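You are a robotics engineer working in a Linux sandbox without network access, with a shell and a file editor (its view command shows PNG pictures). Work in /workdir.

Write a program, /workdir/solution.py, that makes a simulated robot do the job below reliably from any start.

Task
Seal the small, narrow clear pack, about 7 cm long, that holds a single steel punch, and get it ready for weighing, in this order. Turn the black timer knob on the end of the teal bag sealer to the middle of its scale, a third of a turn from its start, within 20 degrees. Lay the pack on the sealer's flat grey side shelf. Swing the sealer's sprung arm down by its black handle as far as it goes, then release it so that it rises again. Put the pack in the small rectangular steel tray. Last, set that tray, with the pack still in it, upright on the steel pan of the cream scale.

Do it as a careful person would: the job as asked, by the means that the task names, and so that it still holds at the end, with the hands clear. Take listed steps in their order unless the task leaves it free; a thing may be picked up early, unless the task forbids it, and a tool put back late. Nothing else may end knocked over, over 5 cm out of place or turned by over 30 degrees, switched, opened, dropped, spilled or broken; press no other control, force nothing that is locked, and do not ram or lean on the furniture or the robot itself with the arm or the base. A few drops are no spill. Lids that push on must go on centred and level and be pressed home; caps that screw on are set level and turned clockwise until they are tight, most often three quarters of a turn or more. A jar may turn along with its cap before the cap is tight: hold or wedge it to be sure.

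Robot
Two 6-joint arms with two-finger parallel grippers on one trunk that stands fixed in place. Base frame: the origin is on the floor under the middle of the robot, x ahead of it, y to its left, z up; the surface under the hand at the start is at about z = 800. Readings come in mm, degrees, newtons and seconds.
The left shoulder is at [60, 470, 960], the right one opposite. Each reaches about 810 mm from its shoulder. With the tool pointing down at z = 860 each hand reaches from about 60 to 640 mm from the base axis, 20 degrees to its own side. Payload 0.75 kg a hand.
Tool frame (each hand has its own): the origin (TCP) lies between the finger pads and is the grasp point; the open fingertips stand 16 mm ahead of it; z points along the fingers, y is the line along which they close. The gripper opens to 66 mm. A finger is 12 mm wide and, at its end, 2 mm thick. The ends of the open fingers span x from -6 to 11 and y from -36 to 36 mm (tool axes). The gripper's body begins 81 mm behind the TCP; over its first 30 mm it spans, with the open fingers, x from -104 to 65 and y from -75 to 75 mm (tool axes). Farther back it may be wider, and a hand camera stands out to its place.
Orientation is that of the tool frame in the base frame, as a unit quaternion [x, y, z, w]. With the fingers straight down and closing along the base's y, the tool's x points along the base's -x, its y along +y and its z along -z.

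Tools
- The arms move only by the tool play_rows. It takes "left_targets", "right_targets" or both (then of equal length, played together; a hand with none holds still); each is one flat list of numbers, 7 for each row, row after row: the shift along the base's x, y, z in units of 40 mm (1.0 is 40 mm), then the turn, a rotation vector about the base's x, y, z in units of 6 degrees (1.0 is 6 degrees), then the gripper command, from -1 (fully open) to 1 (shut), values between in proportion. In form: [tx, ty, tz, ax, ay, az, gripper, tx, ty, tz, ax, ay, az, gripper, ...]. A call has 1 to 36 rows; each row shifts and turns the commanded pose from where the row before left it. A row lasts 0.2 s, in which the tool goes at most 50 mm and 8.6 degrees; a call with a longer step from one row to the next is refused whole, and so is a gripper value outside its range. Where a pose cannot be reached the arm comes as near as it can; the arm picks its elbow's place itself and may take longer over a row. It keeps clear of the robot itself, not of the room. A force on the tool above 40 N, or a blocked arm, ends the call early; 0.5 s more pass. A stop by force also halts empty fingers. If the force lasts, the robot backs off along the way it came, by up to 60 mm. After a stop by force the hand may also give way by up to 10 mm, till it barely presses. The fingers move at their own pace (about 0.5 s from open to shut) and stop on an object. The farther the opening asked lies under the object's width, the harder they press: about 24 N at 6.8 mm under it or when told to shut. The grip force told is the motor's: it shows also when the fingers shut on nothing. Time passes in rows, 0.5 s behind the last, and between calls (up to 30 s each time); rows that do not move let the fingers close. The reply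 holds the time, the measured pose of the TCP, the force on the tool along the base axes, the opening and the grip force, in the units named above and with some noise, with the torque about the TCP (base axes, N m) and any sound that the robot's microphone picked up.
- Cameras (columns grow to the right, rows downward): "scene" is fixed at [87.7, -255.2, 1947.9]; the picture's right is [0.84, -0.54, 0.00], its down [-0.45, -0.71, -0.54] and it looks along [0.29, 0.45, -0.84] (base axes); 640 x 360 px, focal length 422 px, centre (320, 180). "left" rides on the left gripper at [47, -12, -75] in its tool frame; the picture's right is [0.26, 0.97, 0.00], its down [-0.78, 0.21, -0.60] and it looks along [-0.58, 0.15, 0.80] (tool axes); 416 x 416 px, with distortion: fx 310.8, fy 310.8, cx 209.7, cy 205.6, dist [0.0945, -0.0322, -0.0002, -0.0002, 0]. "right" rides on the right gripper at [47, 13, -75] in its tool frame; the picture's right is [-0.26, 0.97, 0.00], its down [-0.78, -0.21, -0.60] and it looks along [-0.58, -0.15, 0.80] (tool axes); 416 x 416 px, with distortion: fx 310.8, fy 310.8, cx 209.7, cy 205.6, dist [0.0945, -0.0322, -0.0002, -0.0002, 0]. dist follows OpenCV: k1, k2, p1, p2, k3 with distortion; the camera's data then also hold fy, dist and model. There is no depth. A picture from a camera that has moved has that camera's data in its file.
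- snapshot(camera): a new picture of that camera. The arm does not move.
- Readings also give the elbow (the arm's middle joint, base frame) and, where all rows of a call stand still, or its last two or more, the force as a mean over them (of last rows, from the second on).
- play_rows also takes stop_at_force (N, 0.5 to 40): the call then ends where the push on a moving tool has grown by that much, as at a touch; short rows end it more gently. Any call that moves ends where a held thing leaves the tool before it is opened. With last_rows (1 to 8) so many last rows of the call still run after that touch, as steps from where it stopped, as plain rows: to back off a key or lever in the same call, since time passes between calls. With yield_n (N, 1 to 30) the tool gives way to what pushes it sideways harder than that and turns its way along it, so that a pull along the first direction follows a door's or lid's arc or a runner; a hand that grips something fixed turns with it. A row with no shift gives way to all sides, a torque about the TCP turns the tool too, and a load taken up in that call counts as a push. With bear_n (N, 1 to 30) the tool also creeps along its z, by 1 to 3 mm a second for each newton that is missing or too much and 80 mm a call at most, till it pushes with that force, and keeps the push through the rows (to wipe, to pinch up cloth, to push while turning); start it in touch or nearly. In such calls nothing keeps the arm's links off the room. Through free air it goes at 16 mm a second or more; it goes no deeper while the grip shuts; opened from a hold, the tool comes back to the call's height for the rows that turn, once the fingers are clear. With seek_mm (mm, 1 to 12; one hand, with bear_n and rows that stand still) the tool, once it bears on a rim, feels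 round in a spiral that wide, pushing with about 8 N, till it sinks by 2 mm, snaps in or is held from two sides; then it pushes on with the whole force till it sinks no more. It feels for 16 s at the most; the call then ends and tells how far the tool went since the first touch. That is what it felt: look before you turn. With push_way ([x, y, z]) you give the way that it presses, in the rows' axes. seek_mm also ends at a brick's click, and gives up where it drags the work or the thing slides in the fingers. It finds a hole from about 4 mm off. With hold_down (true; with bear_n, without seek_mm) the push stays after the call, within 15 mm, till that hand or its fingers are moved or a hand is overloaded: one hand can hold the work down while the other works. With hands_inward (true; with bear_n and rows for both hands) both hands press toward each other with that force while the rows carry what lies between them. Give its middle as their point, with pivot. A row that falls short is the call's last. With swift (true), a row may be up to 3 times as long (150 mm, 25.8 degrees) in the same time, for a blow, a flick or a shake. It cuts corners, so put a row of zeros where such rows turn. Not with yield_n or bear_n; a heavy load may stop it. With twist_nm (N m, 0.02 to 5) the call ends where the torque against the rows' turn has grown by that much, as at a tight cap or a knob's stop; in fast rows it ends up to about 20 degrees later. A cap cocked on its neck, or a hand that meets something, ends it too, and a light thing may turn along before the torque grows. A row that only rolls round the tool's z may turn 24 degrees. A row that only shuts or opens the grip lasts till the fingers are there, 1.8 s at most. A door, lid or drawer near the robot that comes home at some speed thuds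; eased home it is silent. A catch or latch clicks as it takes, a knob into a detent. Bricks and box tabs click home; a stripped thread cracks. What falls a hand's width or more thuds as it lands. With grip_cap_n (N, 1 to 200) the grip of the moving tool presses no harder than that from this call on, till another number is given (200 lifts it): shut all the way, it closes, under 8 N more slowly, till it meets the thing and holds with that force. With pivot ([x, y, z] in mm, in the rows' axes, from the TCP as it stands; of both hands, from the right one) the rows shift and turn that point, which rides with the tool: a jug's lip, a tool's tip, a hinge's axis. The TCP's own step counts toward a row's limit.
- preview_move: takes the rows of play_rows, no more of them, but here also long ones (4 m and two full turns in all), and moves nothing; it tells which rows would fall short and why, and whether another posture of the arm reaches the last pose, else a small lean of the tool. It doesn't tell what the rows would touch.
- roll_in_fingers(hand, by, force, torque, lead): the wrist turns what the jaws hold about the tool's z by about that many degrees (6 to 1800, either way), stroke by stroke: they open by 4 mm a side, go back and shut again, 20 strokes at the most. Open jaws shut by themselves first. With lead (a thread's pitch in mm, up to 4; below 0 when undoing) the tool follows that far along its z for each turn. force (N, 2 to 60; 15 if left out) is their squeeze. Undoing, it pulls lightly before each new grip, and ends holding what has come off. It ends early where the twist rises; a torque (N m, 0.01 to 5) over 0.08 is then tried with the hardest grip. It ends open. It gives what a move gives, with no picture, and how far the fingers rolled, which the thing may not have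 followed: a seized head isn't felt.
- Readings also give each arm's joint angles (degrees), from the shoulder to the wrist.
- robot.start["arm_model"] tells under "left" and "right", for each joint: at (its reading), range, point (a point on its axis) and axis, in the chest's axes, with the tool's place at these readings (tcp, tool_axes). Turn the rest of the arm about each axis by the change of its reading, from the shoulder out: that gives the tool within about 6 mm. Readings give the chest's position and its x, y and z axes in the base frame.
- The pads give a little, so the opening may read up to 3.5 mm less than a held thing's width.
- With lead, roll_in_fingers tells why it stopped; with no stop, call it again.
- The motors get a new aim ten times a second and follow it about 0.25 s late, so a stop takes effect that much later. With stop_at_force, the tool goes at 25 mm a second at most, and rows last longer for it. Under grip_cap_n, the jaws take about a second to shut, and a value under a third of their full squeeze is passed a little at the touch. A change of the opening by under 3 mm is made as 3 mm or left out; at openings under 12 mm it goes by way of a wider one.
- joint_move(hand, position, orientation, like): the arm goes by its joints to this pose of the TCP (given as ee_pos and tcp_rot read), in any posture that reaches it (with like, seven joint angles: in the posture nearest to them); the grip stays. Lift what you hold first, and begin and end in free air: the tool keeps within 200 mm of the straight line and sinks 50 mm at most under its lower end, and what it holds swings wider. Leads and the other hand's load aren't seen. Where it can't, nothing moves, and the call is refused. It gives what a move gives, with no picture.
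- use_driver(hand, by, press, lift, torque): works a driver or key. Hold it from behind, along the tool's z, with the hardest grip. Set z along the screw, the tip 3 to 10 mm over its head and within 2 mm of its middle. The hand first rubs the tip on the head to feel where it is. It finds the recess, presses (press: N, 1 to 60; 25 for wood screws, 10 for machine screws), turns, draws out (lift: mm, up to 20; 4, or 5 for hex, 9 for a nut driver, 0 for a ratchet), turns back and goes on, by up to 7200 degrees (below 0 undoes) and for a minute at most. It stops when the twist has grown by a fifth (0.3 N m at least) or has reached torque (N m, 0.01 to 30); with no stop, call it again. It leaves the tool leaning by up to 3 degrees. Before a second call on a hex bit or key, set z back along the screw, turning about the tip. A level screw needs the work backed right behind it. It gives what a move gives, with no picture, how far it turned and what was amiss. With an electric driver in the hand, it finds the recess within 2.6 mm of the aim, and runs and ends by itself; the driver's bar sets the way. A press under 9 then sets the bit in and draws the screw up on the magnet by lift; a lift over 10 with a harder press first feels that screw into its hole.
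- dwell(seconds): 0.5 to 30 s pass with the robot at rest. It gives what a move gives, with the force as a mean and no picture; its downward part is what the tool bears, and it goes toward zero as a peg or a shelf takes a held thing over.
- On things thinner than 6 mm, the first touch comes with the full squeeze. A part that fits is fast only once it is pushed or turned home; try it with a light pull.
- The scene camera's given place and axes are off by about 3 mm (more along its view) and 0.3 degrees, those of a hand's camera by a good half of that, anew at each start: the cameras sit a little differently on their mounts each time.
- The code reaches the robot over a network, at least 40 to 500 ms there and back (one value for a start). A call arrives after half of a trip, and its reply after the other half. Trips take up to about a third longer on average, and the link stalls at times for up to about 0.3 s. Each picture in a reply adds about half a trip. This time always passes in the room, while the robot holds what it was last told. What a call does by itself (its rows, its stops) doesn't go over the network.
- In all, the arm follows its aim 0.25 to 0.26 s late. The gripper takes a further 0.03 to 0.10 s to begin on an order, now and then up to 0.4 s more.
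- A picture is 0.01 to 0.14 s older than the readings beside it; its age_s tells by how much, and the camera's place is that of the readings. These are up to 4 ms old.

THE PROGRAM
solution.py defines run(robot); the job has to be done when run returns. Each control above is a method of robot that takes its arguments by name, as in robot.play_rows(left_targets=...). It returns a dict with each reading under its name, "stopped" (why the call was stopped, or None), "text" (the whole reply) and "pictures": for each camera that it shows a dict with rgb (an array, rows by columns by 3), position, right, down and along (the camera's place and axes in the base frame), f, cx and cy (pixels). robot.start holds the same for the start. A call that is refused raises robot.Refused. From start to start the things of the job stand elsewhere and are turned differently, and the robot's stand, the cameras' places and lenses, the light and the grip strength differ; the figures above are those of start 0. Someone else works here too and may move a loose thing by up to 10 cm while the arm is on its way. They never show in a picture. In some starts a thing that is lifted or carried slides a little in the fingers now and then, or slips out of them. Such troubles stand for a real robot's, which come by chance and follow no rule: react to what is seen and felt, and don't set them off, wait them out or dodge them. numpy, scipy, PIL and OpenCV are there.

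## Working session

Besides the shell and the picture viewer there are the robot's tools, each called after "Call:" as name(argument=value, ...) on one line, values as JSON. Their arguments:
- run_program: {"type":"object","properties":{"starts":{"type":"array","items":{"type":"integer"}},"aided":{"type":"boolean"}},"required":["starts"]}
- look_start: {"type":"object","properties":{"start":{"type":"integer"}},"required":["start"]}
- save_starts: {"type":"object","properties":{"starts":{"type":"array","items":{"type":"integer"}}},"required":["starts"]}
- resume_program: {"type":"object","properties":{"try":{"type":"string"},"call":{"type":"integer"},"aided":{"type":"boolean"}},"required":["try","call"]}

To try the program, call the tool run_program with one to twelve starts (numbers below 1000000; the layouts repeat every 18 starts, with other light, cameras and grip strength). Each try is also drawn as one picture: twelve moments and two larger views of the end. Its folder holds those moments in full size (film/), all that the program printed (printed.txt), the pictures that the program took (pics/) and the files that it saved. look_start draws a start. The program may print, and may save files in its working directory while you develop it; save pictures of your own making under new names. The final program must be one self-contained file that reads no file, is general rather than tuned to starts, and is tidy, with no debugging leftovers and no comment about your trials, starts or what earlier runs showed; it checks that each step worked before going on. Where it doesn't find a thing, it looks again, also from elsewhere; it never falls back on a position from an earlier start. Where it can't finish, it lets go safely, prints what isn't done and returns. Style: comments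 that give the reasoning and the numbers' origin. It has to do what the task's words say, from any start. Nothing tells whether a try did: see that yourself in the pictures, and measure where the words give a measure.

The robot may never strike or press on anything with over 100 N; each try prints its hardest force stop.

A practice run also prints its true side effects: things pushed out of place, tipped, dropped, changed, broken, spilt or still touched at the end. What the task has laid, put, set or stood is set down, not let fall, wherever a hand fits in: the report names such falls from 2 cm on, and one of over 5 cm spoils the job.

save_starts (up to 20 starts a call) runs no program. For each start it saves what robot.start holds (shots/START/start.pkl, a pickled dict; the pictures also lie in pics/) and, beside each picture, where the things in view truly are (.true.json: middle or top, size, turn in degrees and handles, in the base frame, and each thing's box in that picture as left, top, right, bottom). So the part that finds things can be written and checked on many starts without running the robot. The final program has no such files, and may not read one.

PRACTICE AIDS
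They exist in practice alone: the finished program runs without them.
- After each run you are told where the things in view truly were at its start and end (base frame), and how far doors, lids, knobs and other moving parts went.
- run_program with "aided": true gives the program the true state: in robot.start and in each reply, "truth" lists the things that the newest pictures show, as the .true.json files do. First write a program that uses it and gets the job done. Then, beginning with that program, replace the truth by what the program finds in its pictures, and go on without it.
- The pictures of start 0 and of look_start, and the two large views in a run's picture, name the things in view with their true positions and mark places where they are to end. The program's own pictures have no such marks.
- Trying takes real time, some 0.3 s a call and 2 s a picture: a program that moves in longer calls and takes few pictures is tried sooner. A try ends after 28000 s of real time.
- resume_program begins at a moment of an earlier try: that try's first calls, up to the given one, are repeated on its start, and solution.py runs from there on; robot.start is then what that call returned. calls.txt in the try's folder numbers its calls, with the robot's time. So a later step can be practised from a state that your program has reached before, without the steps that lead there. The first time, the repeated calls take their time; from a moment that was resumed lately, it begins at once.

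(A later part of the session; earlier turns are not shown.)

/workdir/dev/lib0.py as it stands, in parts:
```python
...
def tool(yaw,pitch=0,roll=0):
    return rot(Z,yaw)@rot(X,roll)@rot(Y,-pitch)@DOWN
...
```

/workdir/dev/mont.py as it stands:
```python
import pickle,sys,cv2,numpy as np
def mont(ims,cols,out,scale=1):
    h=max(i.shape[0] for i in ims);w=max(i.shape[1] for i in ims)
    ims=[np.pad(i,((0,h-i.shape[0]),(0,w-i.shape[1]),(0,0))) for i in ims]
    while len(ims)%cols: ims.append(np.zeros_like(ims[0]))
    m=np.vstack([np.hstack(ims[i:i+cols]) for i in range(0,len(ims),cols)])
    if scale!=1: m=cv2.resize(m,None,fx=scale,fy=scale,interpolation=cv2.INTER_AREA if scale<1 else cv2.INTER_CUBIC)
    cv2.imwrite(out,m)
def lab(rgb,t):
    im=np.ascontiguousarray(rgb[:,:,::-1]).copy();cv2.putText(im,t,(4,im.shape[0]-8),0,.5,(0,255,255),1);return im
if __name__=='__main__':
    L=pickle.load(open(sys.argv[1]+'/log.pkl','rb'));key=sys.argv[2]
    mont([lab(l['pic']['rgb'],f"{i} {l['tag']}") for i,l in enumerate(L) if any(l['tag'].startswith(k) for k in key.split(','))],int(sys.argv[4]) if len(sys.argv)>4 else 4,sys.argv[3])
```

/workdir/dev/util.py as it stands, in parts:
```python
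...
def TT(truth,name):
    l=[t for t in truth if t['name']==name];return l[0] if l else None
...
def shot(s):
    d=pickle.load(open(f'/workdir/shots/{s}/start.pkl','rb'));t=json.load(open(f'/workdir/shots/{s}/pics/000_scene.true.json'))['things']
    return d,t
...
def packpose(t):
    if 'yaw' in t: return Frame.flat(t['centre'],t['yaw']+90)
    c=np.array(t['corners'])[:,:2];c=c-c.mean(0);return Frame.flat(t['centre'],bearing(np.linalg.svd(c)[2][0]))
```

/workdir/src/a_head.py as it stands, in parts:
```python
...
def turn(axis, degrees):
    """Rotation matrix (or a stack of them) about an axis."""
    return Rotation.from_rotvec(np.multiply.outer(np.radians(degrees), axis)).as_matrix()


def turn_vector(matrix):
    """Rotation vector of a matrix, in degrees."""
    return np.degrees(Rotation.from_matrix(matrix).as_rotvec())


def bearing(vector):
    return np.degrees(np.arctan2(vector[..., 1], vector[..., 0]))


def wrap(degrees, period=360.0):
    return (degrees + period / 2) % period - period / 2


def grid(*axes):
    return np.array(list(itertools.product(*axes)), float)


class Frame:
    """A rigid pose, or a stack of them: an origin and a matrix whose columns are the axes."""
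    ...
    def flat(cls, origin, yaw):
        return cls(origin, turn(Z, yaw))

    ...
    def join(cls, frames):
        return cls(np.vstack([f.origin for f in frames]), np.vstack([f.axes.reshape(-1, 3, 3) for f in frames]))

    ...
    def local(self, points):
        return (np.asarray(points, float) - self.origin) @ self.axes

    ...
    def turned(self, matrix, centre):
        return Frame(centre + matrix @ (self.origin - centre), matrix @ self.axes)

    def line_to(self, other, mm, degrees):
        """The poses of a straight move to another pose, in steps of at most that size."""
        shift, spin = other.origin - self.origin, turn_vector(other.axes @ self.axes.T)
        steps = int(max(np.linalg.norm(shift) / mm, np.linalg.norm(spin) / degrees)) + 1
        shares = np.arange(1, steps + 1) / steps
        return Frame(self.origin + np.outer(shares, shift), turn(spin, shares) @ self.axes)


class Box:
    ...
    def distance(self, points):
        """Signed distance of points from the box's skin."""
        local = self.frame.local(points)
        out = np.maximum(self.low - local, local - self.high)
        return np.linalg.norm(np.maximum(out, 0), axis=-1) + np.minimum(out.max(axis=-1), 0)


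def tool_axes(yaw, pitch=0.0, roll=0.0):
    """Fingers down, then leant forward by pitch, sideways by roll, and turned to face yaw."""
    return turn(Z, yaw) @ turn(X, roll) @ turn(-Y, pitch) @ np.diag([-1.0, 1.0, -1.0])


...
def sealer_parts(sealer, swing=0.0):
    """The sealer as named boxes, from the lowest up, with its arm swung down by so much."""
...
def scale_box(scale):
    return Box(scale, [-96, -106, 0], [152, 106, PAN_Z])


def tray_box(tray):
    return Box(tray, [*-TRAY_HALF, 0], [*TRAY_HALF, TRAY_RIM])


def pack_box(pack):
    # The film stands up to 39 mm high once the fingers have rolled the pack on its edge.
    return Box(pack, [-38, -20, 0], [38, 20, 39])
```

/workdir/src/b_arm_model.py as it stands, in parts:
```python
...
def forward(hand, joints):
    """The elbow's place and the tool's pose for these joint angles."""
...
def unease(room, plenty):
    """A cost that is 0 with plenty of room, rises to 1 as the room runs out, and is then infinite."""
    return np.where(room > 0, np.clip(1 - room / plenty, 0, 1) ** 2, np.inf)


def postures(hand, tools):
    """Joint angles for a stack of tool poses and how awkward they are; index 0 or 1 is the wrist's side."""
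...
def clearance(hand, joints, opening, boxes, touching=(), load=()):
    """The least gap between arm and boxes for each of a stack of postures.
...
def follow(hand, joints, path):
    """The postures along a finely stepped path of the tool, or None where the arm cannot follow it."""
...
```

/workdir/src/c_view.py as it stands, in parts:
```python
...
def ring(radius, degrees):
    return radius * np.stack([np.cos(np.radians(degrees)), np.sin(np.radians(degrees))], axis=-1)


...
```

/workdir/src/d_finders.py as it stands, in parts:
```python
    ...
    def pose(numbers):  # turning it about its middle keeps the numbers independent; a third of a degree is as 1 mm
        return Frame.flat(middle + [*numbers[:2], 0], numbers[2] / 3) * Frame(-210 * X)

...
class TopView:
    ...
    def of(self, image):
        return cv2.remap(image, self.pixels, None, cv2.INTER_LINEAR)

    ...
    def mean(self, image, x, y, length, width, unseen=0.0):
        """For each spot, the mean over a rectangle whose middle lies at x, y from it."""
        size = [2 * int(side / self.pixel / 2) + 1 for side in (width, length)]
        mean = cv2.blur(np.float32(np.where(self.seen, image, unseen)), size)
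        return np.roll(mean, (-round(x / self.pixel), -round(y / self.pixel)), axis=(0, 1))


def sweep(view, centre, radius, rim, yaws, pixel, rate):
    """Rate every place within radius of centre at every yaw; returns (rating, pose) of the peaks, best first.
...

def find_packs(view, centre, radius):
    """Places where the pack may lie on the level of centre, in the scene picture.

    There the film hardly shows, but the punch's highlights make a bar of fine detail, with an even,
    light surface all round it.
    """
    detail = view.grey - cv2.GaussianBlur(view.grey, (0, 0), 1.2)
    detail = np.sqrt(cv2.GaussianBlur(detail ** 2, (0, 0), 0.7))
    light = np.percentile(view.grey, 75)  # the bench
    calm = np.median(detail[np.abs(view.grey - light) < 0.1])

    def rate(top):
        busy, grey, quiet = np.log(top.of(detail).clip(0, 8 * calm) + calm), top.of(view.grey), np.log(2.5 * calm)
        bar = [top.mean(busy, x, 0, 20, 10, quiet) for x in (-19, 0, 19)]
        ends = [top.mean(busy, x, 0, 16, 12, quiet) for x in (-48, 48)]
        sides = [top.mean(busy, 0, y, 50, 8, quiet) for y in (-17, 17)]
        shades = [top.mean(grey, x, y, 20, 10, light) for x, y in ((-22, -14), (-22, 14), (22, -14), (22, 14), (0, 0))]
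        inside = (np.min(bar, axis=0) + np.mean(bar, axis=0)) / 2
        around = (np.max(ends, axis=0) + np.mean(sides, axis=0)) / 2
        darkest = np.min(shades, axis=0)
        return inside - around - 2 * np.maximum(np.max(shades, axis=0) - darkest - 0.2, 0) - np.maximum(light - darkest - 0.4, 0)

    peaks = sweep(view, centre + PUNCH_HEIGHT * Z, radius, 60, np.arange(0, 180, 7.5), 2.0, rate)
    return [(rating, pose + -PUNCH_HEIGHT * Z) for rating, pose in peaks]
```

View /workdir/pics/a.png

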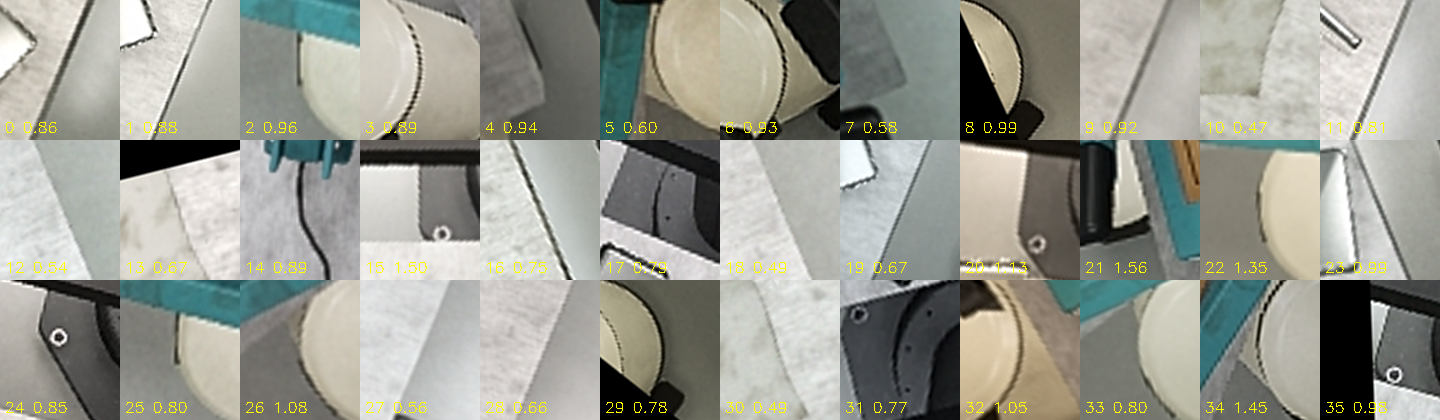

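```bash
cd /workdir && python3 - <<'E'
s=open('/workdir/src/d_finders.py').read()
a=s.index('def find_packs')
s=s[:a]+'''def find_packs(view, centre, radius):
    """Places where the pack may lie on the level of centre, in the scene picture.

    There the film hardly shows, but the punch's highlights make a bar of fine detail that stops at
    both ends, with an even, light surface all round it.
    """
    detail = view.grey - cv2.GaussianBlur(view.grey, (0, 0), 1.2)
    detail = np.sqrt(cv2.GaussianBlur(detail ** 2, (0, 0), 0.7))
    light = np.percentile(view.grey, 75)  # the bench
    calm = np.median(detail[np.abs(view.grey - light) < 0.1])

    def rate(top):
        busy, grey, unseen = np.log(top.of(detail) + calm), top.of(view.grey), np.log(3 * calm)
        bar = [top.mean(busy, x, 0, 20, 10, unseen) for x in (-19, 0, 19)]
        ends = [top.mean(busy, x, y, 16, 10, unseen) for x in (-52, 52) for y in (-8, 0, 8)]
        sides = [top.mean(busy, 0, y, 50, 8, unseen) for y in (-17, 17)]
        shades = [top.mean(grey, x, y, 20, 10, light) for x, y in ((-22, -14), (-22, 14), (22, -14), (22, 14), (0, 0))]
        inside = (np.min(bar, axis=0) + np.mean(bar, axis=0)) / 2
        around = np.maximum(np.max(ends, axis=0), np.mean(sides, axis=0))
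        uneven = np.maximum(np.ptp(shades, axis=0) - 0.2, 0)
        dark = np.maximum(light - np.min(shades, axis=0) - 0.4, 0)
        return inside - around - 2 * uneven - dark

    peaks = sweep(view, centre + PUNCH_HEIGHT * Z, radius, 65, np.arange(0, 180, 7.5), 2.0, rate)
    return [(rating, pose + -PUNCH_HEIGHT * Z) for rating, pose in peaks]
'''
open('/workdir/src/d_finders.py','w').write(s)
E
cat > src/e_planning.py <<'E'


# ---------------------------------------------------------------------------- planning

HOVER = 40.0  # height above a grip from which the hand goes straight down, and to which it lifts


class Choices:
    """A stack of poses, each with a cost. A cost of 1 is about that of a pose at some limit."""

    def __init__(self, poses, costs):
        self.poses, self.costs = poses, np.asarray(costs, float)


def flat_choices(frame, spots, yaws):
    """Every pairing of a spot (x, y, z, cost) with a yaw (degrees, cost), both given in a frame."""
    table = np.array([(*spot, *yaw) for spot in spots for yaw in yaws], float)
    return Choices(frame * Frame.flat(table[:, :3], table[:, 4]), table[:, 3] + table[:, 5])


def leaning_grips(places, floor):
    """Grips at places (x, y, yaw, cost) of a thing, with the fingertips down on its floor.

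    The hand leans along the thing only, so that its jaws stay upright. Leaning gives it reach, but
    from 45 degrees on its camera comes down to the surface.
    """
    x, y, yaw, cost, pitch = np.array([(*place, pitch) for place in places for pitch in range(0, 51, 5)], float).T
    axes = tool_axes(yaw, pitch)
    origins = np.c_[x, y, 0 * x] - 8 * axes[:, :, 2]  # the part of the pads that grips lies 8 mm ahead of the TCP
    origins[:, 2] = floor - axes[:, 2] @ (6, 0, 16)
    return Choices(Frame(origins, axes), cost + ((pitch - 15) / 40) ** 2)


class Cargo:
    """A thing to be carried, and how the fingers are to treat it."""

    def __init__(self, name, grips, skews, opening, force, held, release, balls):
        self.name, self.grips, self.skews = name, grips, skews
        self.opening, self.force, self.held, self.release = opening, force, held, release
        self.balls = np.array(balls, float)

    def load(self, grip):
        return np.c_[grip.local(self.balls[:, :3]), self.balls[:, 3]]


# The pack's film keeps a dent from about 7 N on; at 5 N the fingers stand 11 to 15 mm apart on it. It
# turns into line as they shut, so they may come at it a little askew.
PACK = Cargo("pack", leaning_grips([(0, 0, 0, 0), (0, 0, 180, 0)], 0.0), [(0, 0), (-15, 0.6), (15, 0.6)],
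             opening=56, force=5, held=(4, 32), release=30, balls=[(x, 0, 15, 15) for x in (-24, 0, 24)])
# The tray is wider than the jaws, so they pinch a wall; by a long wall it droops least.
TRAY = Cargo("tray", leaning_grips([(0, side * (TRAY_HALF[1] - 1), yaw, 0) for side in (-1, 1) for yaw in (0, 180)]
                                   + [(side * (TRAY_HALF[0] - 1), 0, yaw, 1.5) for side in (-1, 1) for yaw in (90, 270)],
                                   TRAY_FLOOR), [(0, 0)],
             opening=24, force=200, held=(1, 8), release=20,
             balls=[(x * TRAY_HALF[0], y * TRAY_HALF[1], 3, 3) for x, y in grid((-1, 0, 1), (-1, 0, 1))])


def rate_poses(hand, tools, opening, boxes, touching=()):
    """Postures for a stack of tool poses and their costs, by wrist side, with nearness to boxes counted in."""
    joints, costs = postures(hand, tools)
    able = np.isfinite(costs)
    if able.any():
        costs[able] += 2 * unease(clearance(hand, joints[able], opening, boxes, touching), 25)
    return joints, costs


def rate_grips(hand, things, grips, opening, boxes, touching):
    """Postures and costs, by (wrist side, grip, thing's pose), for hovering over a thing and going down to it."""
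    grip, thing = np.indices((len(grips), len(things.poses))).reshape(2, -1)
    tools = things.poses[thing] * grips[grip]
    joints, above = postures(hand, tools + HOVER * Z)
    costs = np.maximum(above, rate_poses(hand, tools, opening, boxes, touching)[1]) + things.costs[thing]
    return joints.reshape(2, len(grips), -1, 6), costs.reshape(2, len(grips), -1)


def level_paths(start, end):
    """Ways from one hovering pose to another that turn about the upright only, the plainest first."""
    spin = turn_vector(end.axes @ start.axes.T)[2]
    for rise, back in ((0, 0), (0, 60), (45, 0), (80, 0), (0, 140), (80, 100)):
        for degrees in (spin, spin - 360 * np.sign(spin)):
            if abs(degrees) < 250:
                height = max(start.origin[2], end.origin[2]) + rise
                first, last = (Frame([*pose.origin[:2], height], pose.axes) for pose in (start, end))
                middle = Frame((first.origin + last.origin) / 2 - back * X, turn(Z, degrees / 2) @ start.axes)
                corners = [start, first, middle, last, end]
                yield Frame.join([a.line_to(b, 10, 3) for a, b in zip(corners, corners[1:])])


def plan_path(hand, joints, end, opening, boxes, load):
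    """A level path from a posture to a pose of the tool that keeps arm and load clear, or None."""
    need = min(12.0, clearance(hand, joints[None], opening, boxes, load=load)[0] - 3)
    for path in level_paths(forward(hand, joints)[1], end):
        along = follow(hand, joints, path)
        if along is not None and clearance(hand, along, opening, boxes, load=load).min() > need:
            return path
    return None


SUPPORTS = ("bench", "shelf", "scale", "tray", "pack")  # what the fingertips may come down on or beside


def supports(poses, boxes):
    """Names of the boxes that things so placed lie on or in."""
    return [name for name in SUPPORTS if name in boxes and (boxes[name].distance(poses.origin) < 6).any()]


def plan_placing(hand, joints, cargo, grip, goals, boxes):
    """For a hand that hovers with its cargo: the best of the goals and the path to above it, or None."""
    targets, costs = rate_grips(hand, goals, Frame.join([grip]), cargo.release, boxes, supports(goals.poses, boxes))
    side = int(joints[4] < 0)
    costs = costs[side, 0] + np.abs(targets[side, 0] - joints).max(axis=1) / 400
    for index in np.argsort(costs)[:min(5, np.isfinite(costs).sum())]:
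        goal = goals.poses[index]
        path = plan_path(hand, joints, goal * grip + HOVER * Z, cargo.release, boxes, cargo.load(grip))
        if path is not None:
            return goal, path
    return None


class Plan:
    """Which hand takes a thing by which grip; tool is its pose then, and joints its posture hovering above."""

    def __init__(self, cost, hand, joints, grip, tool):
        self.cost, self.hand, self.joints, self.grip, self.tool = cost, hand, joints, grip, tool


def plan_taking(cargo, pose, goals, boxes, hands=HANDS, extra=lambda tools: 0.0):
    """The best way to take a thing so that it can then be carried to one of the goals, or None.

    Extra gives further costs for a stack of tool poses.
    """
    starts = flat_choices(pose, [(0, 0, 0, 0)], cargo.skews)
    grips, plans = cargo.grips.poses, []
    for hand in hands:
        joints, taking = rate_grips(hand, starts, grips, cargo.opening, boxes, supports(starts.poses, boxes))
        placing = rate_grips(hand, goals, grips, cargo.release, boxes, supports(goals.poses, boxes))[1].min(axis=2)
        costs = taking + (placing + cargo.grips.costs + extra(pose * grips))[..., None]
        plans += [Plan(costs[side, g, s], hand, joints[side, g, s], grips[g], starts.poses[s] * grips[g])
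                  for side, g, s in np.argwhere(np.isfinite(costs))]
    for plan in sorted(plans, key=lambda plan: plan.cost)[:25]:
        if plan_placing(plan.hand, plan.joints, cargo, plan.grip, goals, boxes):
            return plan
    return None


def shelf_goals(sealer):
    """On the shelf's middle or a little toward the robot: 35 mm or more from its rim and clear of the jaws."""
    spots = [(x, y, SHELF_Z, (189 - x) / 150 + (-85 - y) / 100) for x in (145, 165, 189) for y in (-110, -85)]
    return flat_choices(sealer, spots, [(yaw, 0) for yaw in range(0, 360, 15)])


def tray_goals(tray):
    """Lengthwise in the tray, whose floor leaves the pack 21 mm at each end and 16 at each side."""
    yaws = [(end + skew, (skew / 16) ** 2) for end in (0, 180) for skew in (-16, -8, 0, 8, 16)]
    return flat_choices(tray, [(x, 0, TRAY_FLOOR, abs(x) / 25) for x in (-8, 0, 8)], yaws)


def pan_goals(scale):
    """Near the pan's middle: within 21 mm of it the tray stays on the pan however it is turned."""
    spots = [(0, 0, PAN_Z, 0)] + [(*spot, PAN_Z, 0.4) for spot in ring(15.0, np.arange(0, 360, 45))]
    return flat_choices(scale, spots, [(yaw, 0) for yaw in range(0, 360, 15)])
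E
cat > dev/tplan.py <<'E'
import sys,time;sys.path.insert(0,'/workdir/dev')
from util import *
def desc(p,cargo,goals,boxes):
    if p is None: return 'NONE'
    g,path=plan_placing(p.hand,p.joints,cargo,p.grip,goals,boxes)
    return f"{p.hand[0]} c{p.cost:.1f} pitch{np.degrees(np.arccos(-p.tool.axes[2,2])):.0f} side{int(p.joints[4]<0)} q4 {p.joints[4]:.0f} grip{p.grip.origin[:2].round()} n{len(path)}"
rng=np.random.default_rng(int(sys.argv[1]))
for s in range(18):
    d,t=shot(s);k=Frame(np.array(TT(t,'sealer arm')['pivot'])-HINGE);sc=k+[283,-299,0]
    T=TT(t,'small parts tray');tray=Frame.flat(np.array(T['centre'])-10*Z,T['yaw']);P=packpose(TT(t,'wrapped punch'))+-8*Z;P=Frame.flat(P.origin,P.yaw-8)
    B={**FURNITURE,**sealer_parts(k),'scale':scale_box(sc)}
    if int(sys.argv[1]):
        while 1:
            P2=Frame.flat(P.origin+[*ring(rng.uniform(0,100),rng.uniform(0,360)),0],P.yaw+rng.uniform(-30,30));t2=Frame.flat(tray.origin+[*ring(rng.uniform(0,100),rng.uniform(0,360)),0],tray.yaw+rng.uniform(-30,30))
            BB=[b for n,b in B.items() if n!='bench']
            if min(b.distance(x.corners()+[0,0,40*i]).min() for b in BB for x in(pack_box(P2),tray_box(t2)) for i in (0,1))>10 and tray_box(t2).distance(P2.origin)>45 and min(P2.origin[0],t2.origin[0])>k.origin[0]-40: break
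        P,tray=P2,t2
    t0=time.time()
    b={**B,'tray':tray_box(tray)};g=shelf_goals(k);p=plan_taking(PACK,P,g,b);o=desc(p,PACK,g,b)
    if p:
        goal=plan_placing(p.hand,p.joints,PACK,p.grip,g,b)[0];o+=f' at{k.local(goal.origin)[:2]} {goal.yaw:.0f}'
        g=tray_goals(tray);o+=' | '+desc(plan_taking(PACK,goal,g,b),PACK,g,b)
    g=pan_goals(sc);o+=' | '+desc(plan_taking(TRAY,tray,g,B),TRAY,g,B)
    print(s,k.origin[:2],o,'%.1fs'%(time.time()-t0),flush=True)
E
python3 dev/tplan.py 0
```

```text
0 [371. 400.] l c0.6 pitch0 side0 q4 73 grip[0. 0.] n25 at[ 189. -110.] 135 | l c1.5 pitch15 side0 q4 63 grip[ 2. -0.] n47 | l c0.5 pitch40 side0 q4 53 grip[ 5. 36.] n38 0.7s
1 [371. 200.] r c4.7 pitch45 side0 q4 55 grip[-6.  0.] n29 at[ 145. -110.] 45 | l c2.0 pitch40 side0 q4 81 grip[-5.  0.] n37 | r c0.5 pitch40 side0 q4 75 grip[ -5. -36.] n39 0.7s
2 [371. 200.] l c0.5 pitch30 side0 q4 38 grip[-4.  0.] n27 at[ 145. -110.] 15 | l c1.5 pitch40 side0 q4 65 grip[-5.  0.] n41 | r c0.5 pitch40 side0 q4 47 grip[ 5. 36.] n39 0.6s
3 [371. 200.] r c3.6 pitch45 side0 q4 63 grip[ 6. -0.] n31 at[ 145. -110.] -135 | r c2.2 pitch45 side0 q4 42 grip[ 6. -0.] n37 | r c0.5 pitch40 side0 q4 35 grip[ -5. -36.] n40 0.5s
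4 [321. 200.] l c1.4 pitch30 side0 q4 55 grip[-4.  0.] n26 at[145. -85.] 45 | l c0.5 pitch30 side0 q4 87 grip[-4.  0.] n49 | r c0.1 pitch30 side0 q4 47 grip[-4. 36.] n33 0.8s
5 [321. 200.] l c0.6 pitch25 side0 q4 60 grip[-3.  0.] n61 at[ 145. -110.] 30 | r c1.4 pitch45 side0 q4 45 grip[-6.  0.] n43 | r c0.2 pitch30 side0 q4 30 grip[ 4. 36.] n39 0.8s
6 [371. 200.] l c2.3 pitch40 side0 q4 55 grip[-5.  0.] n23 at[165. -85.] 30 | NONE | r c1.9 pitch40 side0 q4 75 grip[62.  5.] n34 0.5s
7 [371. 200.] l c1.3 pitch40 side0 q4 54 grip[ 5. -0.] n27 at[165. -85.] -150 | NONE | r c0.5 pitch40 side0 q4 59 grip[ 5. 36.] n34 0.5s
8 [321. 150.] r c2.6 pitch30 side0 q4 49 grip[ 4. -0.] n25 at[ 145. -110.] -135 | r c0.3 pitch30 side0 q4 54 grip[ 4. -0.] n31 | r c0.1 pitch25 side0 q4 34 grip[ -3. -36.] n33 0.9s
9 [371. 400.] l c0.1 pitch20 side0 q4 89 grip[-3.  0.] n33 at[189. -85.] 75 | l c0.0 pitch20 side0 q4 87 grip[-3.  0.] n58 | l c0.8 pitch40 side0 q4 23 grip[-5. 36.] n39 0.6s
10 [371. 400.] l c0.0 pitch20 side0 q4 34 grip[-3.  0.] n33 at[189. -85.] 45 | l c2.3 pitch35 side0 q4 66 grip[-5.  0.] n67 | l c1.3 pitch40 side0 q4 87 grip[ 5. 36.] n43 0.6s
11 [371. 100.] r c0.5 pitch35 side0 q4 48 grip[-5.  0.] n33 at[145. -85.] 30 | r c0.9 pitch35 side0 q4 51 grip[-5.  0.] n43 | r c0.1 pitch30 side0 q4 58 grip[-4. 36.] n29 0.7s
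12 [371. 400.] l c0.0 pitch20 side0 q4 64 grip[ 3. -0.] n33 at[189. -85.] -120 | l c0.1 pitch25 side0 q4 78 grip[ 3. -0.] n43 | l c0.5 pitch40 side0 q4 37 grip[ -5. -36.] n32 0.6s
13 [371. 400.] l c0.6 pitch30 side0 q4 82 grip[ 4. -0.] n33 at[189. -85.] -105 | l c0.0 pitch20 side0 q4 87 grip[ 3. -0.] n53 | l c1.0 pitch35 side0 q4 25 grip[ 5. 36.] n38 0.7s
14 [321. 150.] r c0.8 pitch30 side0 q4 30 grip[ 4. -0.] n27 at[ 145. -110.] -120 | r c0.1 pitch30 side0 q4 55 grip[ 4. -0.] n44 | r c0.1 pitch25 side0 q4 61 grip[ -3. -36.] n29 0.9s
15 [321. 250.] l c2.5 pitch5 side0 q4 78 grip[-1.  0.] n27 at[ 189. -110.] -45 | NONE | r c0.4 pitch40 side0 q4 52 grip[  5. -36.] n33 0.7s
16 [321. 250.] l c2.6 pitch15 side0 q4 70 grip[-2.  0.] n27 at[165. -85.] 45 | l c0.4 pitch25 side0 q4 80 grip[-3.  0.] n41 | r c0.4 pitch40 side0 q4 87 grip[  5. -36.] n45 0.7s
17 [321. 350.] l c0.3 pitch15 side0 q4 86 grip[-2.  0.] n27 at[189. -85.] 60 | l c0.2 pitch25 side0 q4 79 grip[-3.  0.] n45 | l c0.4 pitch40 side0 q4 55 grip[-5. 36.] n38 0.7s
```

```bash
cd /workdir && python3 - <<'E'
s=open('/workdir/src/e_planning.py').read()
s=s.replace('''    return Choices(Frame(origins, axes), cost + ((pitch - 15) / 40) ** 2)
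''','''    return Choices(Frame(origins, axes), cost)
''')
a=s.index('class Cargo:');b=s.index('def rate_poses')
s=s[:a]+'''class Cargo:
    """A thing to be carried.

    Slack lists by how much (skew, tilt, cost) the hand may take it off its proper grip. The fingers come
    at it by opening, hold it with force and then stand within held; they let go to release. It fills balls.
    """

    def __init__(self, name, grips, slack, opening, force, held, release, balls):
        self.name, self.grips = name, grips
        skew, tilt, cost = np.array(slack, float).T
        self.slack = Choices(Frame([0, 0, 0], turn(Z, skew) @ turn(Y, tilt)), cost)
        self.opening, self.force, self.held, self.release = opening, force, held, release
        self.balls = np.array(balls, float)

    def load(self, grip):
        return np.c_[grip.local(self.balls[:, :3]), self.balls[:, 3]]


# The pack is soft and keeps a dent from about 7 N on; at 5 N the fingers stand 11 to 15 mm apart on it.
# It turns into line as they shut, and in so light a grip it tips level as it is set down.
PACK = Cargo("pack", leaning_grips([(0, 0, 0, 0), (0, 0, 180, 0)], 0.0),
             [(skew, tilt, abs(skew) / 20 + abs(tilt) / 25) for skew, tilt in grid((-15, 0, 15), (-15, 0, 15))],
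             opening=56, force=5, held=(4, 32), release=30, balls=[(x, 0, 15, 15) for x in (-24, 0, 24)])
# The tray is wider than the jaws, so they pinch a wall; held by a long wall it droops least.
TRAY = Cargo("tray", leaning_grips([(0, side * (TRAY_HALF[1] - 1), yaw, 0) for side in (-1, 1) for yaw in (0, 180)]
                                   + [(side * (TRAY_HALF[0] - 1), 0, yaw, 1.5) for side in (-1, 1) for yaw in (90, 270)],
                                   TRAY_FLOOR), [(0, 0, 0)],
             opening=24, force=200, held=(1, 8), release=20,
             balls=[(x * TRAY_HALF[0], y * TRAY_HALF[1], 3, 3) for x, y in grid((-1, 0, 1), (-1, 0, 1))])


'''+s[b:]
s=s.replace('''+ things.costs[thing]
''','''+ things.costs[thing]
    costs += ((lean(tools) - 15) / 55) ** 2
''')
s=s.replace('''def rate_poses''','''def lean(tools):
    """By how much the fingers lean forward from straight down."""
    return np.degrees(np.arctan2(-tools.axes[..., 2, 0], -tools.axes[..., 2, 2]))


def rate_poses''')
s=s.replace('''that turn about the upright only, the plainest first."""
    spin = turn_vector(end.axes @ start.axes.T)[2]''','''that keep the jaws upright, the plainest first."""
    spin = wrap(bearing(end.axes[:, 1]) - bearing(start.axes[:, 1]))''')
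s=s.replace('''    starts = flat_choices(pose, [(0, 0, 0, 0)], cargo.skews)
''','''    starts = Choices(pose * cargo.slack.poses, cargo.slack.costs)
''')
s=s.replace('''def shelf_goals''','''def with_onward_costs(cargo, stops, goals, boxes, most=np.inf):
    """The stops, each dearer by what it will cost to take the thing from there on to the goals."""
    onward = np.full(len(stops.costs), most)
    for hand in HANDS:
        taking = rate_grips(hand, Choices(stops.poses, 0 * stops.costs), cargo.grips.poses, cargo.opening, boxes,
                            supports(stops.poses, boxes))[1]
        placing = rate_grips(hand, goals, cargo.grips.poses, cargo.release, boxes, supports(goals.poses, boxes))[1]
        onward = np.minimum(onward, (taking + (placing.min(axis=2) + cargo.grips.costs)[..., None]).min(axis=(0, 1)))
    return Choices(stops.poses, stops.costs + onward)


def bench_goals(sealer, cargo, boxes):
    """Free places on the bench between the robot and the scale, where a thing can change hands or grip."""
    goals = flat_choices(sealer, [(x, y, 0, 0) for x, y in grid((20, 90), range(-430, -150, 70))],
                         [(yaw, 0) for yaw in range(0, 360, 30)])
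    outline = goals.poses(cargo.balls[:, None, :3])
    gap = np.min([box.distance(outline) for name, box in boxes.items() if name != "bench"], axis=(0, 1))
    return Choices(goals.poses, unease(gap - cargo.balls[0, 3] - 15, 30))


def shelf_goals''')
open('/workdir/src/e_planning.py','w').write(s)
s=open('/workdir/dev/tplan.py').read()
a=s.index("    b={**B,'tray'")
s=s[:a]+'''    b={**B,'tray':tray_box(tray)};g=with_onward_costs(PACK,shelf_goals(k),tray_goals(tray),b,6)
    def go(cargo,P,g,b):
        p=plan_taking(cargo,P,g,b);o=''
        if p is None:
            st=with_onward_costs(cargo,bench_goals(k,cargo,b),g,b);p=plan_taking(cargo,P,st,b);o='STOP '+desc(p,cargo,st,b)+' -> '
            if p is None: return o,None
            P=plan_placing(p.hand,p.joints,cargo,p.grip,st,b)[0];p=plan_taking(cargo,P,g,b)
        return o+desc(p,cargo,g,b),p and plan_placing(p.hand,p.joints,cargo,p.grip,g,b)[0]
    o,goal=go(PACK,P,g,b)
    if goal is not None: o+=f' at{k.local(goal.origin)[:2]} {goal.yaw:.0f} | '+go(PACK,goal,tray_goals(tray),b)[0]
    o+=' | '+go(TRAY,tray,pan_goals(sc),B)[0]
    print(s,k.origin[:2],o,'%.1fs'%(time.time()-t0),(P.origin[:2],round(P.yaw),tray.origin[:2],round(tray.yaw)) if 'NONE' in o else '',flush=True)
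'''
s=s.replace("side{int(p.joints[4]<0)} q4 {p.joints[4]:.0f} grip{p.grip.origin[:2].round()} n{len(path)}","->{lean(p.grip):.0f} q4 {p.joints[4]:.0f} {'short' if abs(p.grip.origin[0])>50 else ''}")
open('/workdir/dev/tplan.py','w').write(s)
E
python3 dev/tplan.py 0; (OMP_NUM_THREADS=1 python3 dev/tplan.py 1;OMP_NUM_THREADS=1 python3 dev/tplan.py 3) > /tmp/a.txt & (OMP_NUM_THREADS=1 python3 dev/tplan.py 2;OMP_NUM_THREADS=1 python3 dev/tplan.py 4) > /tmp/b.txt; wait; echo; grep -h 'STOP\|NONE' /tmp/a.txt /tmp/b.txt
```

```text
0 [371. 400.] l c0.8 pitch0 ->-0 q4 73  at[ 189. -110.] -135 | l c0.2 pitch25 ->25 q4 71  | l c0.5 pitch40 ->40 q4 53  1.1s 
1 [371. 200.] r c4.2 pitch35 ->50 q4 -45  at[ 145. -110.] 60 | r c1.4 pitch50 ->35 q4 32  | r c0.5 pitch40 ->40 q4 75  0.7s 
2 [371. 200.] l c2.1 pitch35 ->35 q4 31  at[ 165. -110.] 15 | l c1.4 pitch40 ->40 q4 66  | r c0.5 pitch40 ->40 q4 47  0.7s 
3 [371. 200.] r c4.7 pitch35 ->50 q4 64  at[ 145. -110.] -120 | r c1.4 pitch50 ->35 q4 32  | r c0.5 pitch40 ->40 q4 35  0.7s 
4 [321. 200.] l c1.9 pitch30 ->30 q4 55  at[145. -85.] 45 | l c0.5 pitch30 ->30 q4 87  | r c0.1 pitch30 ->30 q4 47  1.2s 
5 [321. 200.] l c1.8 pitch25 ->25 q4 60  at[ 145. -110.] 45 | r c0.8 pitch40 ->40 q4 45  | r c0.2 pitch30 ->30 q4 30  1.1s 
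6 [371. 200.] r c5.7 pitch50 ->50 q4 52  at[ 145. -110.] 45 | r c2.4 pitch45 ->30 q4 41  | r c1.9 pitch40 ->40 q4 75 short 0.6s 
7 [371. 200.] r c4.1 pitch35 ->50 q4 44  at[ 145. -110.] -135 | r c1.4 pitch50 ->35 q4 31  | r c0.5 pitch40 ->40 q4 59  0.7s 
8 [321. 150.] r c2.9 pitch30 ->30 q4 49  at[ 145. -110.] -135 | r c0.3 pitch30 ->30 q4 54  | r c0.1 pitch25 ->25 q4 34  1.2s 
9 [371. 400.] l c0.1 pitch20 ->20 q4 89  at[189. -85.] 75 | l c0.0 pitch20 ->20 q4 87  | l c0.8 pitch40 ->40 q4 23  1.0s 
10 [371. 400.] l c2.2 pitch20 ->20 q4 34  at[189. -85.] 60 | l c2.2 pitch35 ->35 q4 78  | l c1.3 pitch40 ->40 q4 87  0.9s 
11 [371. 100.] r c1.1 pitch30 ->30 q4 48  at[ 145. -110.] 30 | r c0.4 pitch30 ->30 q4 56  | r c0.1 pitch30 ->30 q4 58  0.9s 
12 [371. 400.] l c0.1 pitch20 ->20 q4 64  at[189. -85.] -120 | l c0.1 pitch25 ->25 q4 78  | l c0.5 pitch40 ->40 q4 37  0.9s 
13 [371. 400.] l c0.7 pitch30 ->30 q4 82  at[189. -85.] -120 | l c0.0 pitch20 ->20 q4 78  | l c1.1 pitch35 ->35 q4 25  0.9s 
14 [321. 150.] r c0.9 pitch30 ->30 q4 30  at[ 145. -110.] -120 | r c0.2 pitch30 ->30 q4 55  | r c0.1 pitch25 ->25 q4 61  1.1s 
15 [321. 250.] l c4.8 pitch5 ->10 q4 77  at[ 145. -110.] -120 | r c1.6 pitch50 ->35 q4 33  | r c0.4 pitch40 ->40 q4 52  1.0s 
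16 [321. 250.] l c3.1 pitch15 ->15 q4 70  at[ 165. -110.] 30 | l c0.2 pitch25 ->25 q4 74  | r c0.4 pitch40 ->40 q4 87  1.0s 
17 [321. 350.] l c0.5 pitch15 ->15 q4 86  at[189. -85.] 60 | l c0.2 pitch25 ->25 q4 79  | l c0.4 pitch40 ->40 q4 55  1.1s 

13 [371. 400.] STOP NONE ->  | l c0.8 pitch40 ->40 q4 25  1.4s (array([495.5,  14.4]), -132, array([387.9, -51.2]), 112)
10 [371. 400.] l c6.0 pitch20 ->20 q4 43  at[189. -85.] 45 | STOP NONE ->  | l c2.2 pitch35 ->35 q4 32 short 1.2s (array([358.8, 142.7]), -4, array([428.3, -40.9]), 38)
14 [321. 150.] STOP NONE ->  | r c0.1 pitch25 ->25 q4 65  1.6s (array([401.1,   3.4]), -73, array([ 406.3, -221.5]), -60)
11 [371. 100.] r c3.6 pitch30 ->30 q4 57  at[ 145. -110.] 30 | r c2.9 pitch30 ->30 q4 56  | STOP NONE ->  5.0s (array([ 378.9, -182.1]), -32, array([ 493.8, -130.3]), 105)
14 [321. 150.] STOP NONE ->  | r c0.1 pitch25 ->25 q4 67  1.6s (array([400.6, -11.5]), -68, array([ 428. , -181.2]), -54)<string>:819: RuntimeWarning: invalid value encountered in multiply
<string>:819: RuntimeWarning: invalid value encountered in multiply
<string>:819: RuntimeWarning: invalid value encountered in multiply
<string>:819: RuntimeWarning: invalid value encountered in multiply
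```

```bash
cd /workdir && python3 - <<'E'
s=open('/workdir/src/e_planning.py').read()
s=s.replace("Choices(stops.poses, 0 * stops.costs)","stops")
s=s.replace("onward = np.full(len(stops.costs), most)","onward = stops.costs + most").replace("return Choices(stops.poses, stops.costs + onward)","return Choices(stops.poses, onward)")
s=s.replace('''        skew, tilt, cost = np.array(slack, float).T
        self.slack = Choices(Frame([0, 0, 0], turn(Z, skew) @ turn(Y, tilt)), cost)''','''        skew, tilt, roll = np.array(slack, float).T
        self.slack = Choices(Frame([0, 0, 0], turn(Z, skew) @ turn(X, roll) @ turn(Y, tilt)),
                             np.abs(skew) / 20 + np.abs(tilt) / 25 + np.abs(roll) / 10)''')
s=s.replace("(skew, tilt, cost) the hand","(skew, tilt, roll) the hand")
s=s.replace('''             [(skew, tilt, abs(skew) / 20 + abs(tilt) / 25) for skew, tilt in grid((-15, 0, 15), (-15, 0, 15))],
''','''             grid((-15, 0, 15), (-15, 0, 15), (-20, -10, 0, 10, 20)),
''')
s=s.replace("for x, y in grid((20, 90), range(-430, -150, 70))","for x, y in grid((10, 60, 110), range(-480, -150, 60))")
s=s.replace("unease(gap - cargo.balls[0, 3] - 15, 30))","unease(gap - cargo.balls[0, 3] - 10, 30))")
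s=s.replace("that keep the jaws upright, the plainest first","that turn mainly about the upright, the plainest first")
open('/workdir/src/e_planning.py','w').write(s)
E
python3 dev/tplan.py 0; (for i in 1 3 5 7; do OMP_NUM_THREADS=1 python3 dev/tplan.py $i; done) > /tmp/a.txt & (for i in 2 4 6 8; do OMP_NUM_THREADS=1 python3 dev/tplan.py $i; done) > /tmp/b.txt; wait; echo; grep -h 'STOP\|NONE' /tmp/a.txt /tmp/b.txt
```

```text
0 [371. 400.] l c0.8 pitch0 ->-0 q4 73  at[ 189. -110.] -135 | l c0.2 pitch25 ->25 q4 71  | l c0.5 pitch40 ->40 q4 53  1.2s 
1 [371. 200.] r c4.2 pitch35 ->50 q4 -45  at[ 145. -110.] 60 | r c1.4 pitch50 ->35 q4 32  | r c0.5 pitch40 ->40 q4 75  0.8s 
2 [371. 200.] l c2.1 pitch35 ->35 q4 31  at[ 165. -110.] 15 | l c1.4 pitch40 ->40 q4 66  | r c0.5 pitch40 ->40 q4 47  0.8s 
3 [371. 200.] r c4.7 pitch35 ->50 q4 64  at[ 145. -110.] -120 | r c1.4 pitch50 ->35 q4 32  | r c0.5 pitch40 ->40 q4 35  0.8s 
4 [321. 200.] l c1.9 pitch30 ->30 q4 55  at[145. -85.] 45 | l c0.5 pitch30 ->30 q4 87  | r c0.1 pitch30 ->30 q4 47  1.3s 
5 [321. 200.] l c1.8 pitch25 ->25 q4 60  at[ 145. -110.] 45 | r c0.8 pitch40 ->40 q4 45  | r c0.2 pitch30 ->30 q4 30  1.2s 
6 [371. 200.] r c5.7 pitch50 ->50 q4 52  at[ 145. -110.] 45 | r c2.4 pitch45 ->30 q4 41  | r c1.9 pitch40 ->40 q4 75 short 0.8s 
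7 [371. 200.] r c4.1 pitch35 ->50 q4 44  at[ 145. -110.] -135 | r c1.4 pitch50 ->35 q4 31  | r c0.5 pitch40 ->40 q4 59  0.8s 
8 [321. 150.] r c2.9 pitch30 ->30 q4 49  at[ 145. -110.] -135 | r c0.3 pitch30 ->30 q4 54  | r c0.1 pitch25 ->25 q4 34  1.2s 
9 [371. 400.] l c0.1 pitch20 ->20 q4 89  at[189. -85.] 75 | l c0.0 pitch20 ->20 q4 87  | l c0.8 pitch40 ->40 q4 23  1.1s 
10 [371. 400.] l c2.2 pitch20 ->20 q4 34  at[189. -85.] 60 | l c2.2 pitch35 ->35 q4 78  | l c1.3 pitch40 ->40 q4 87  1.0s 
11 [371. 100.] r c1.1 pitch30 ->30 q4 48  at[ 145. -110.] 30 | r c0.4 pitch30 ->30 q4 56  | r c0.1 pitch30 ->30 q4 58  1.0s 
12 [371. 400.] l c0.1 pitch20 ->20 q4 64  at[189. -85.] -120 | l c0.1 pitch25 ->25 q4 78  | l c0.5 pitch40 ->40 q4 37  1.1s 
13 [371. 400.] l c0.7 pitch30 ->30 q4 82  at[189. -85.] -120 | l c0.0 pitch20 ->20 q4 78  | l c1.1 pitch35 ->35 q4 25  1.1s 
14 [321. 150.] r c0.9 pitch30 ->30 q4 30  at[ 145. -110.] -120 | r c0.2 pitch30 ->30 q4 55  | r c0.1 pitch25 ->25 q4 61  1.3s 
15 [321. 250.] l c4.5 pitch10 ->-0 q4 70  at[ 145. -110.] 60 | r c1.6 pitch50 ->35 q4 33  | r c0.4 pitch40 ->40 q4 52  1.1s 
16 [321. 250.] l c2.8 pitch22 ->20 q4 68  at[165. -85.] 45 | l c0.4 pitch25 ->25 q4 80  | r c0.4 pitch40 ->40 q4 87  1.1s 
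17 [321. 350.] l c0.5 pitch15 ->15 q4 86  at[189. -85.] 60 | l c0.2 pitch25 ->25 q4 79  | l c0.4 pitch40 ->40 q4 55  1.3s 

10 [371. 400.] l c6.0 pitch20 ->20 q4 43  at[189. -85.] 45 | STOP l c0.2 pitch15 ->15 q4 73  -> r c0.3 pitch20 ->20 q4 57  | l c2.2 pitch35 ->35 q4 32 short 2.1s 
8 [321. 150.] STOP NONE ->  | r c0.1 pitch25 ->25 q4 45  2.2s (array([419.2, -36.6]), 154, array([ 345.5, -164.9]), 95)
14 [321. 150.] r c5.6 pitch45 ->45 q4 -30  at[165. -85.] -105 | STOP r c4.5 pitch40 ->40 q4 51  -> NONE | r c0.6 pitch30 ->30 q4 73  4.2s (array([363.7,  -8.8]), -78, array([ 477.4, -243.2]), -69)
17 [321. 350.] l c8.2 pitch25 ->15 q4 73  at[189. -85.] 60 | STOP l c0.0 pitch20 ->20 q4 78  -> r c0.0 pitch15 ->15 q4 57  | l c1.8 pitch35 ->35 q4 37 short 2.3s 
14 [321. 150.] STOP l c5.7 pitch36 ->30 q4 33  -> r c0.8 pitch30 ->30 q4 86  at[ 145. -110.] 45 | r c0.2 pitch30 ->30 q4 54  | r c0.1 pitch25 ->25 q4 65  3.8s 
11 [371. 100.] r c3.6 pitch30 ->30 q4 57  at[ 145. -110.] 30 | r c2.9 pitch30 ->30 q4 56  | STOP r c0.1 pitch15 ->15 q4 63  -> r c0.1 pitch30 ->30 q4 48  7.7s 
14 [321. 150.] STOP NONE ->  | r c0.1 pitch25 ->25 q4 67  2.1s (array([400.6, -11.5]), -68, array([ 428. , -181.2]), -54)
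4 [321. 200.] r c5.1 pitch40 ->40 q4 79  at[ 145. -110.] 60 | r c2.6 pitch40 ->25 q4 43  | STOP r c0.1 pitch15 ->15 q4 61  -> r c0.1 pitch30 ->30 q4 41  7.8s 
10 [371. 400.] l c6.9 pitch35 ->35 q4 24  at[189. -85.] 30 | STOP l c0.4 pitch30 ->30 q4 56  -> r c0.0 pitch20 ->20 q4 57  | l c2.0 pitch40 ->40 q4 28 short 2.0s 
```

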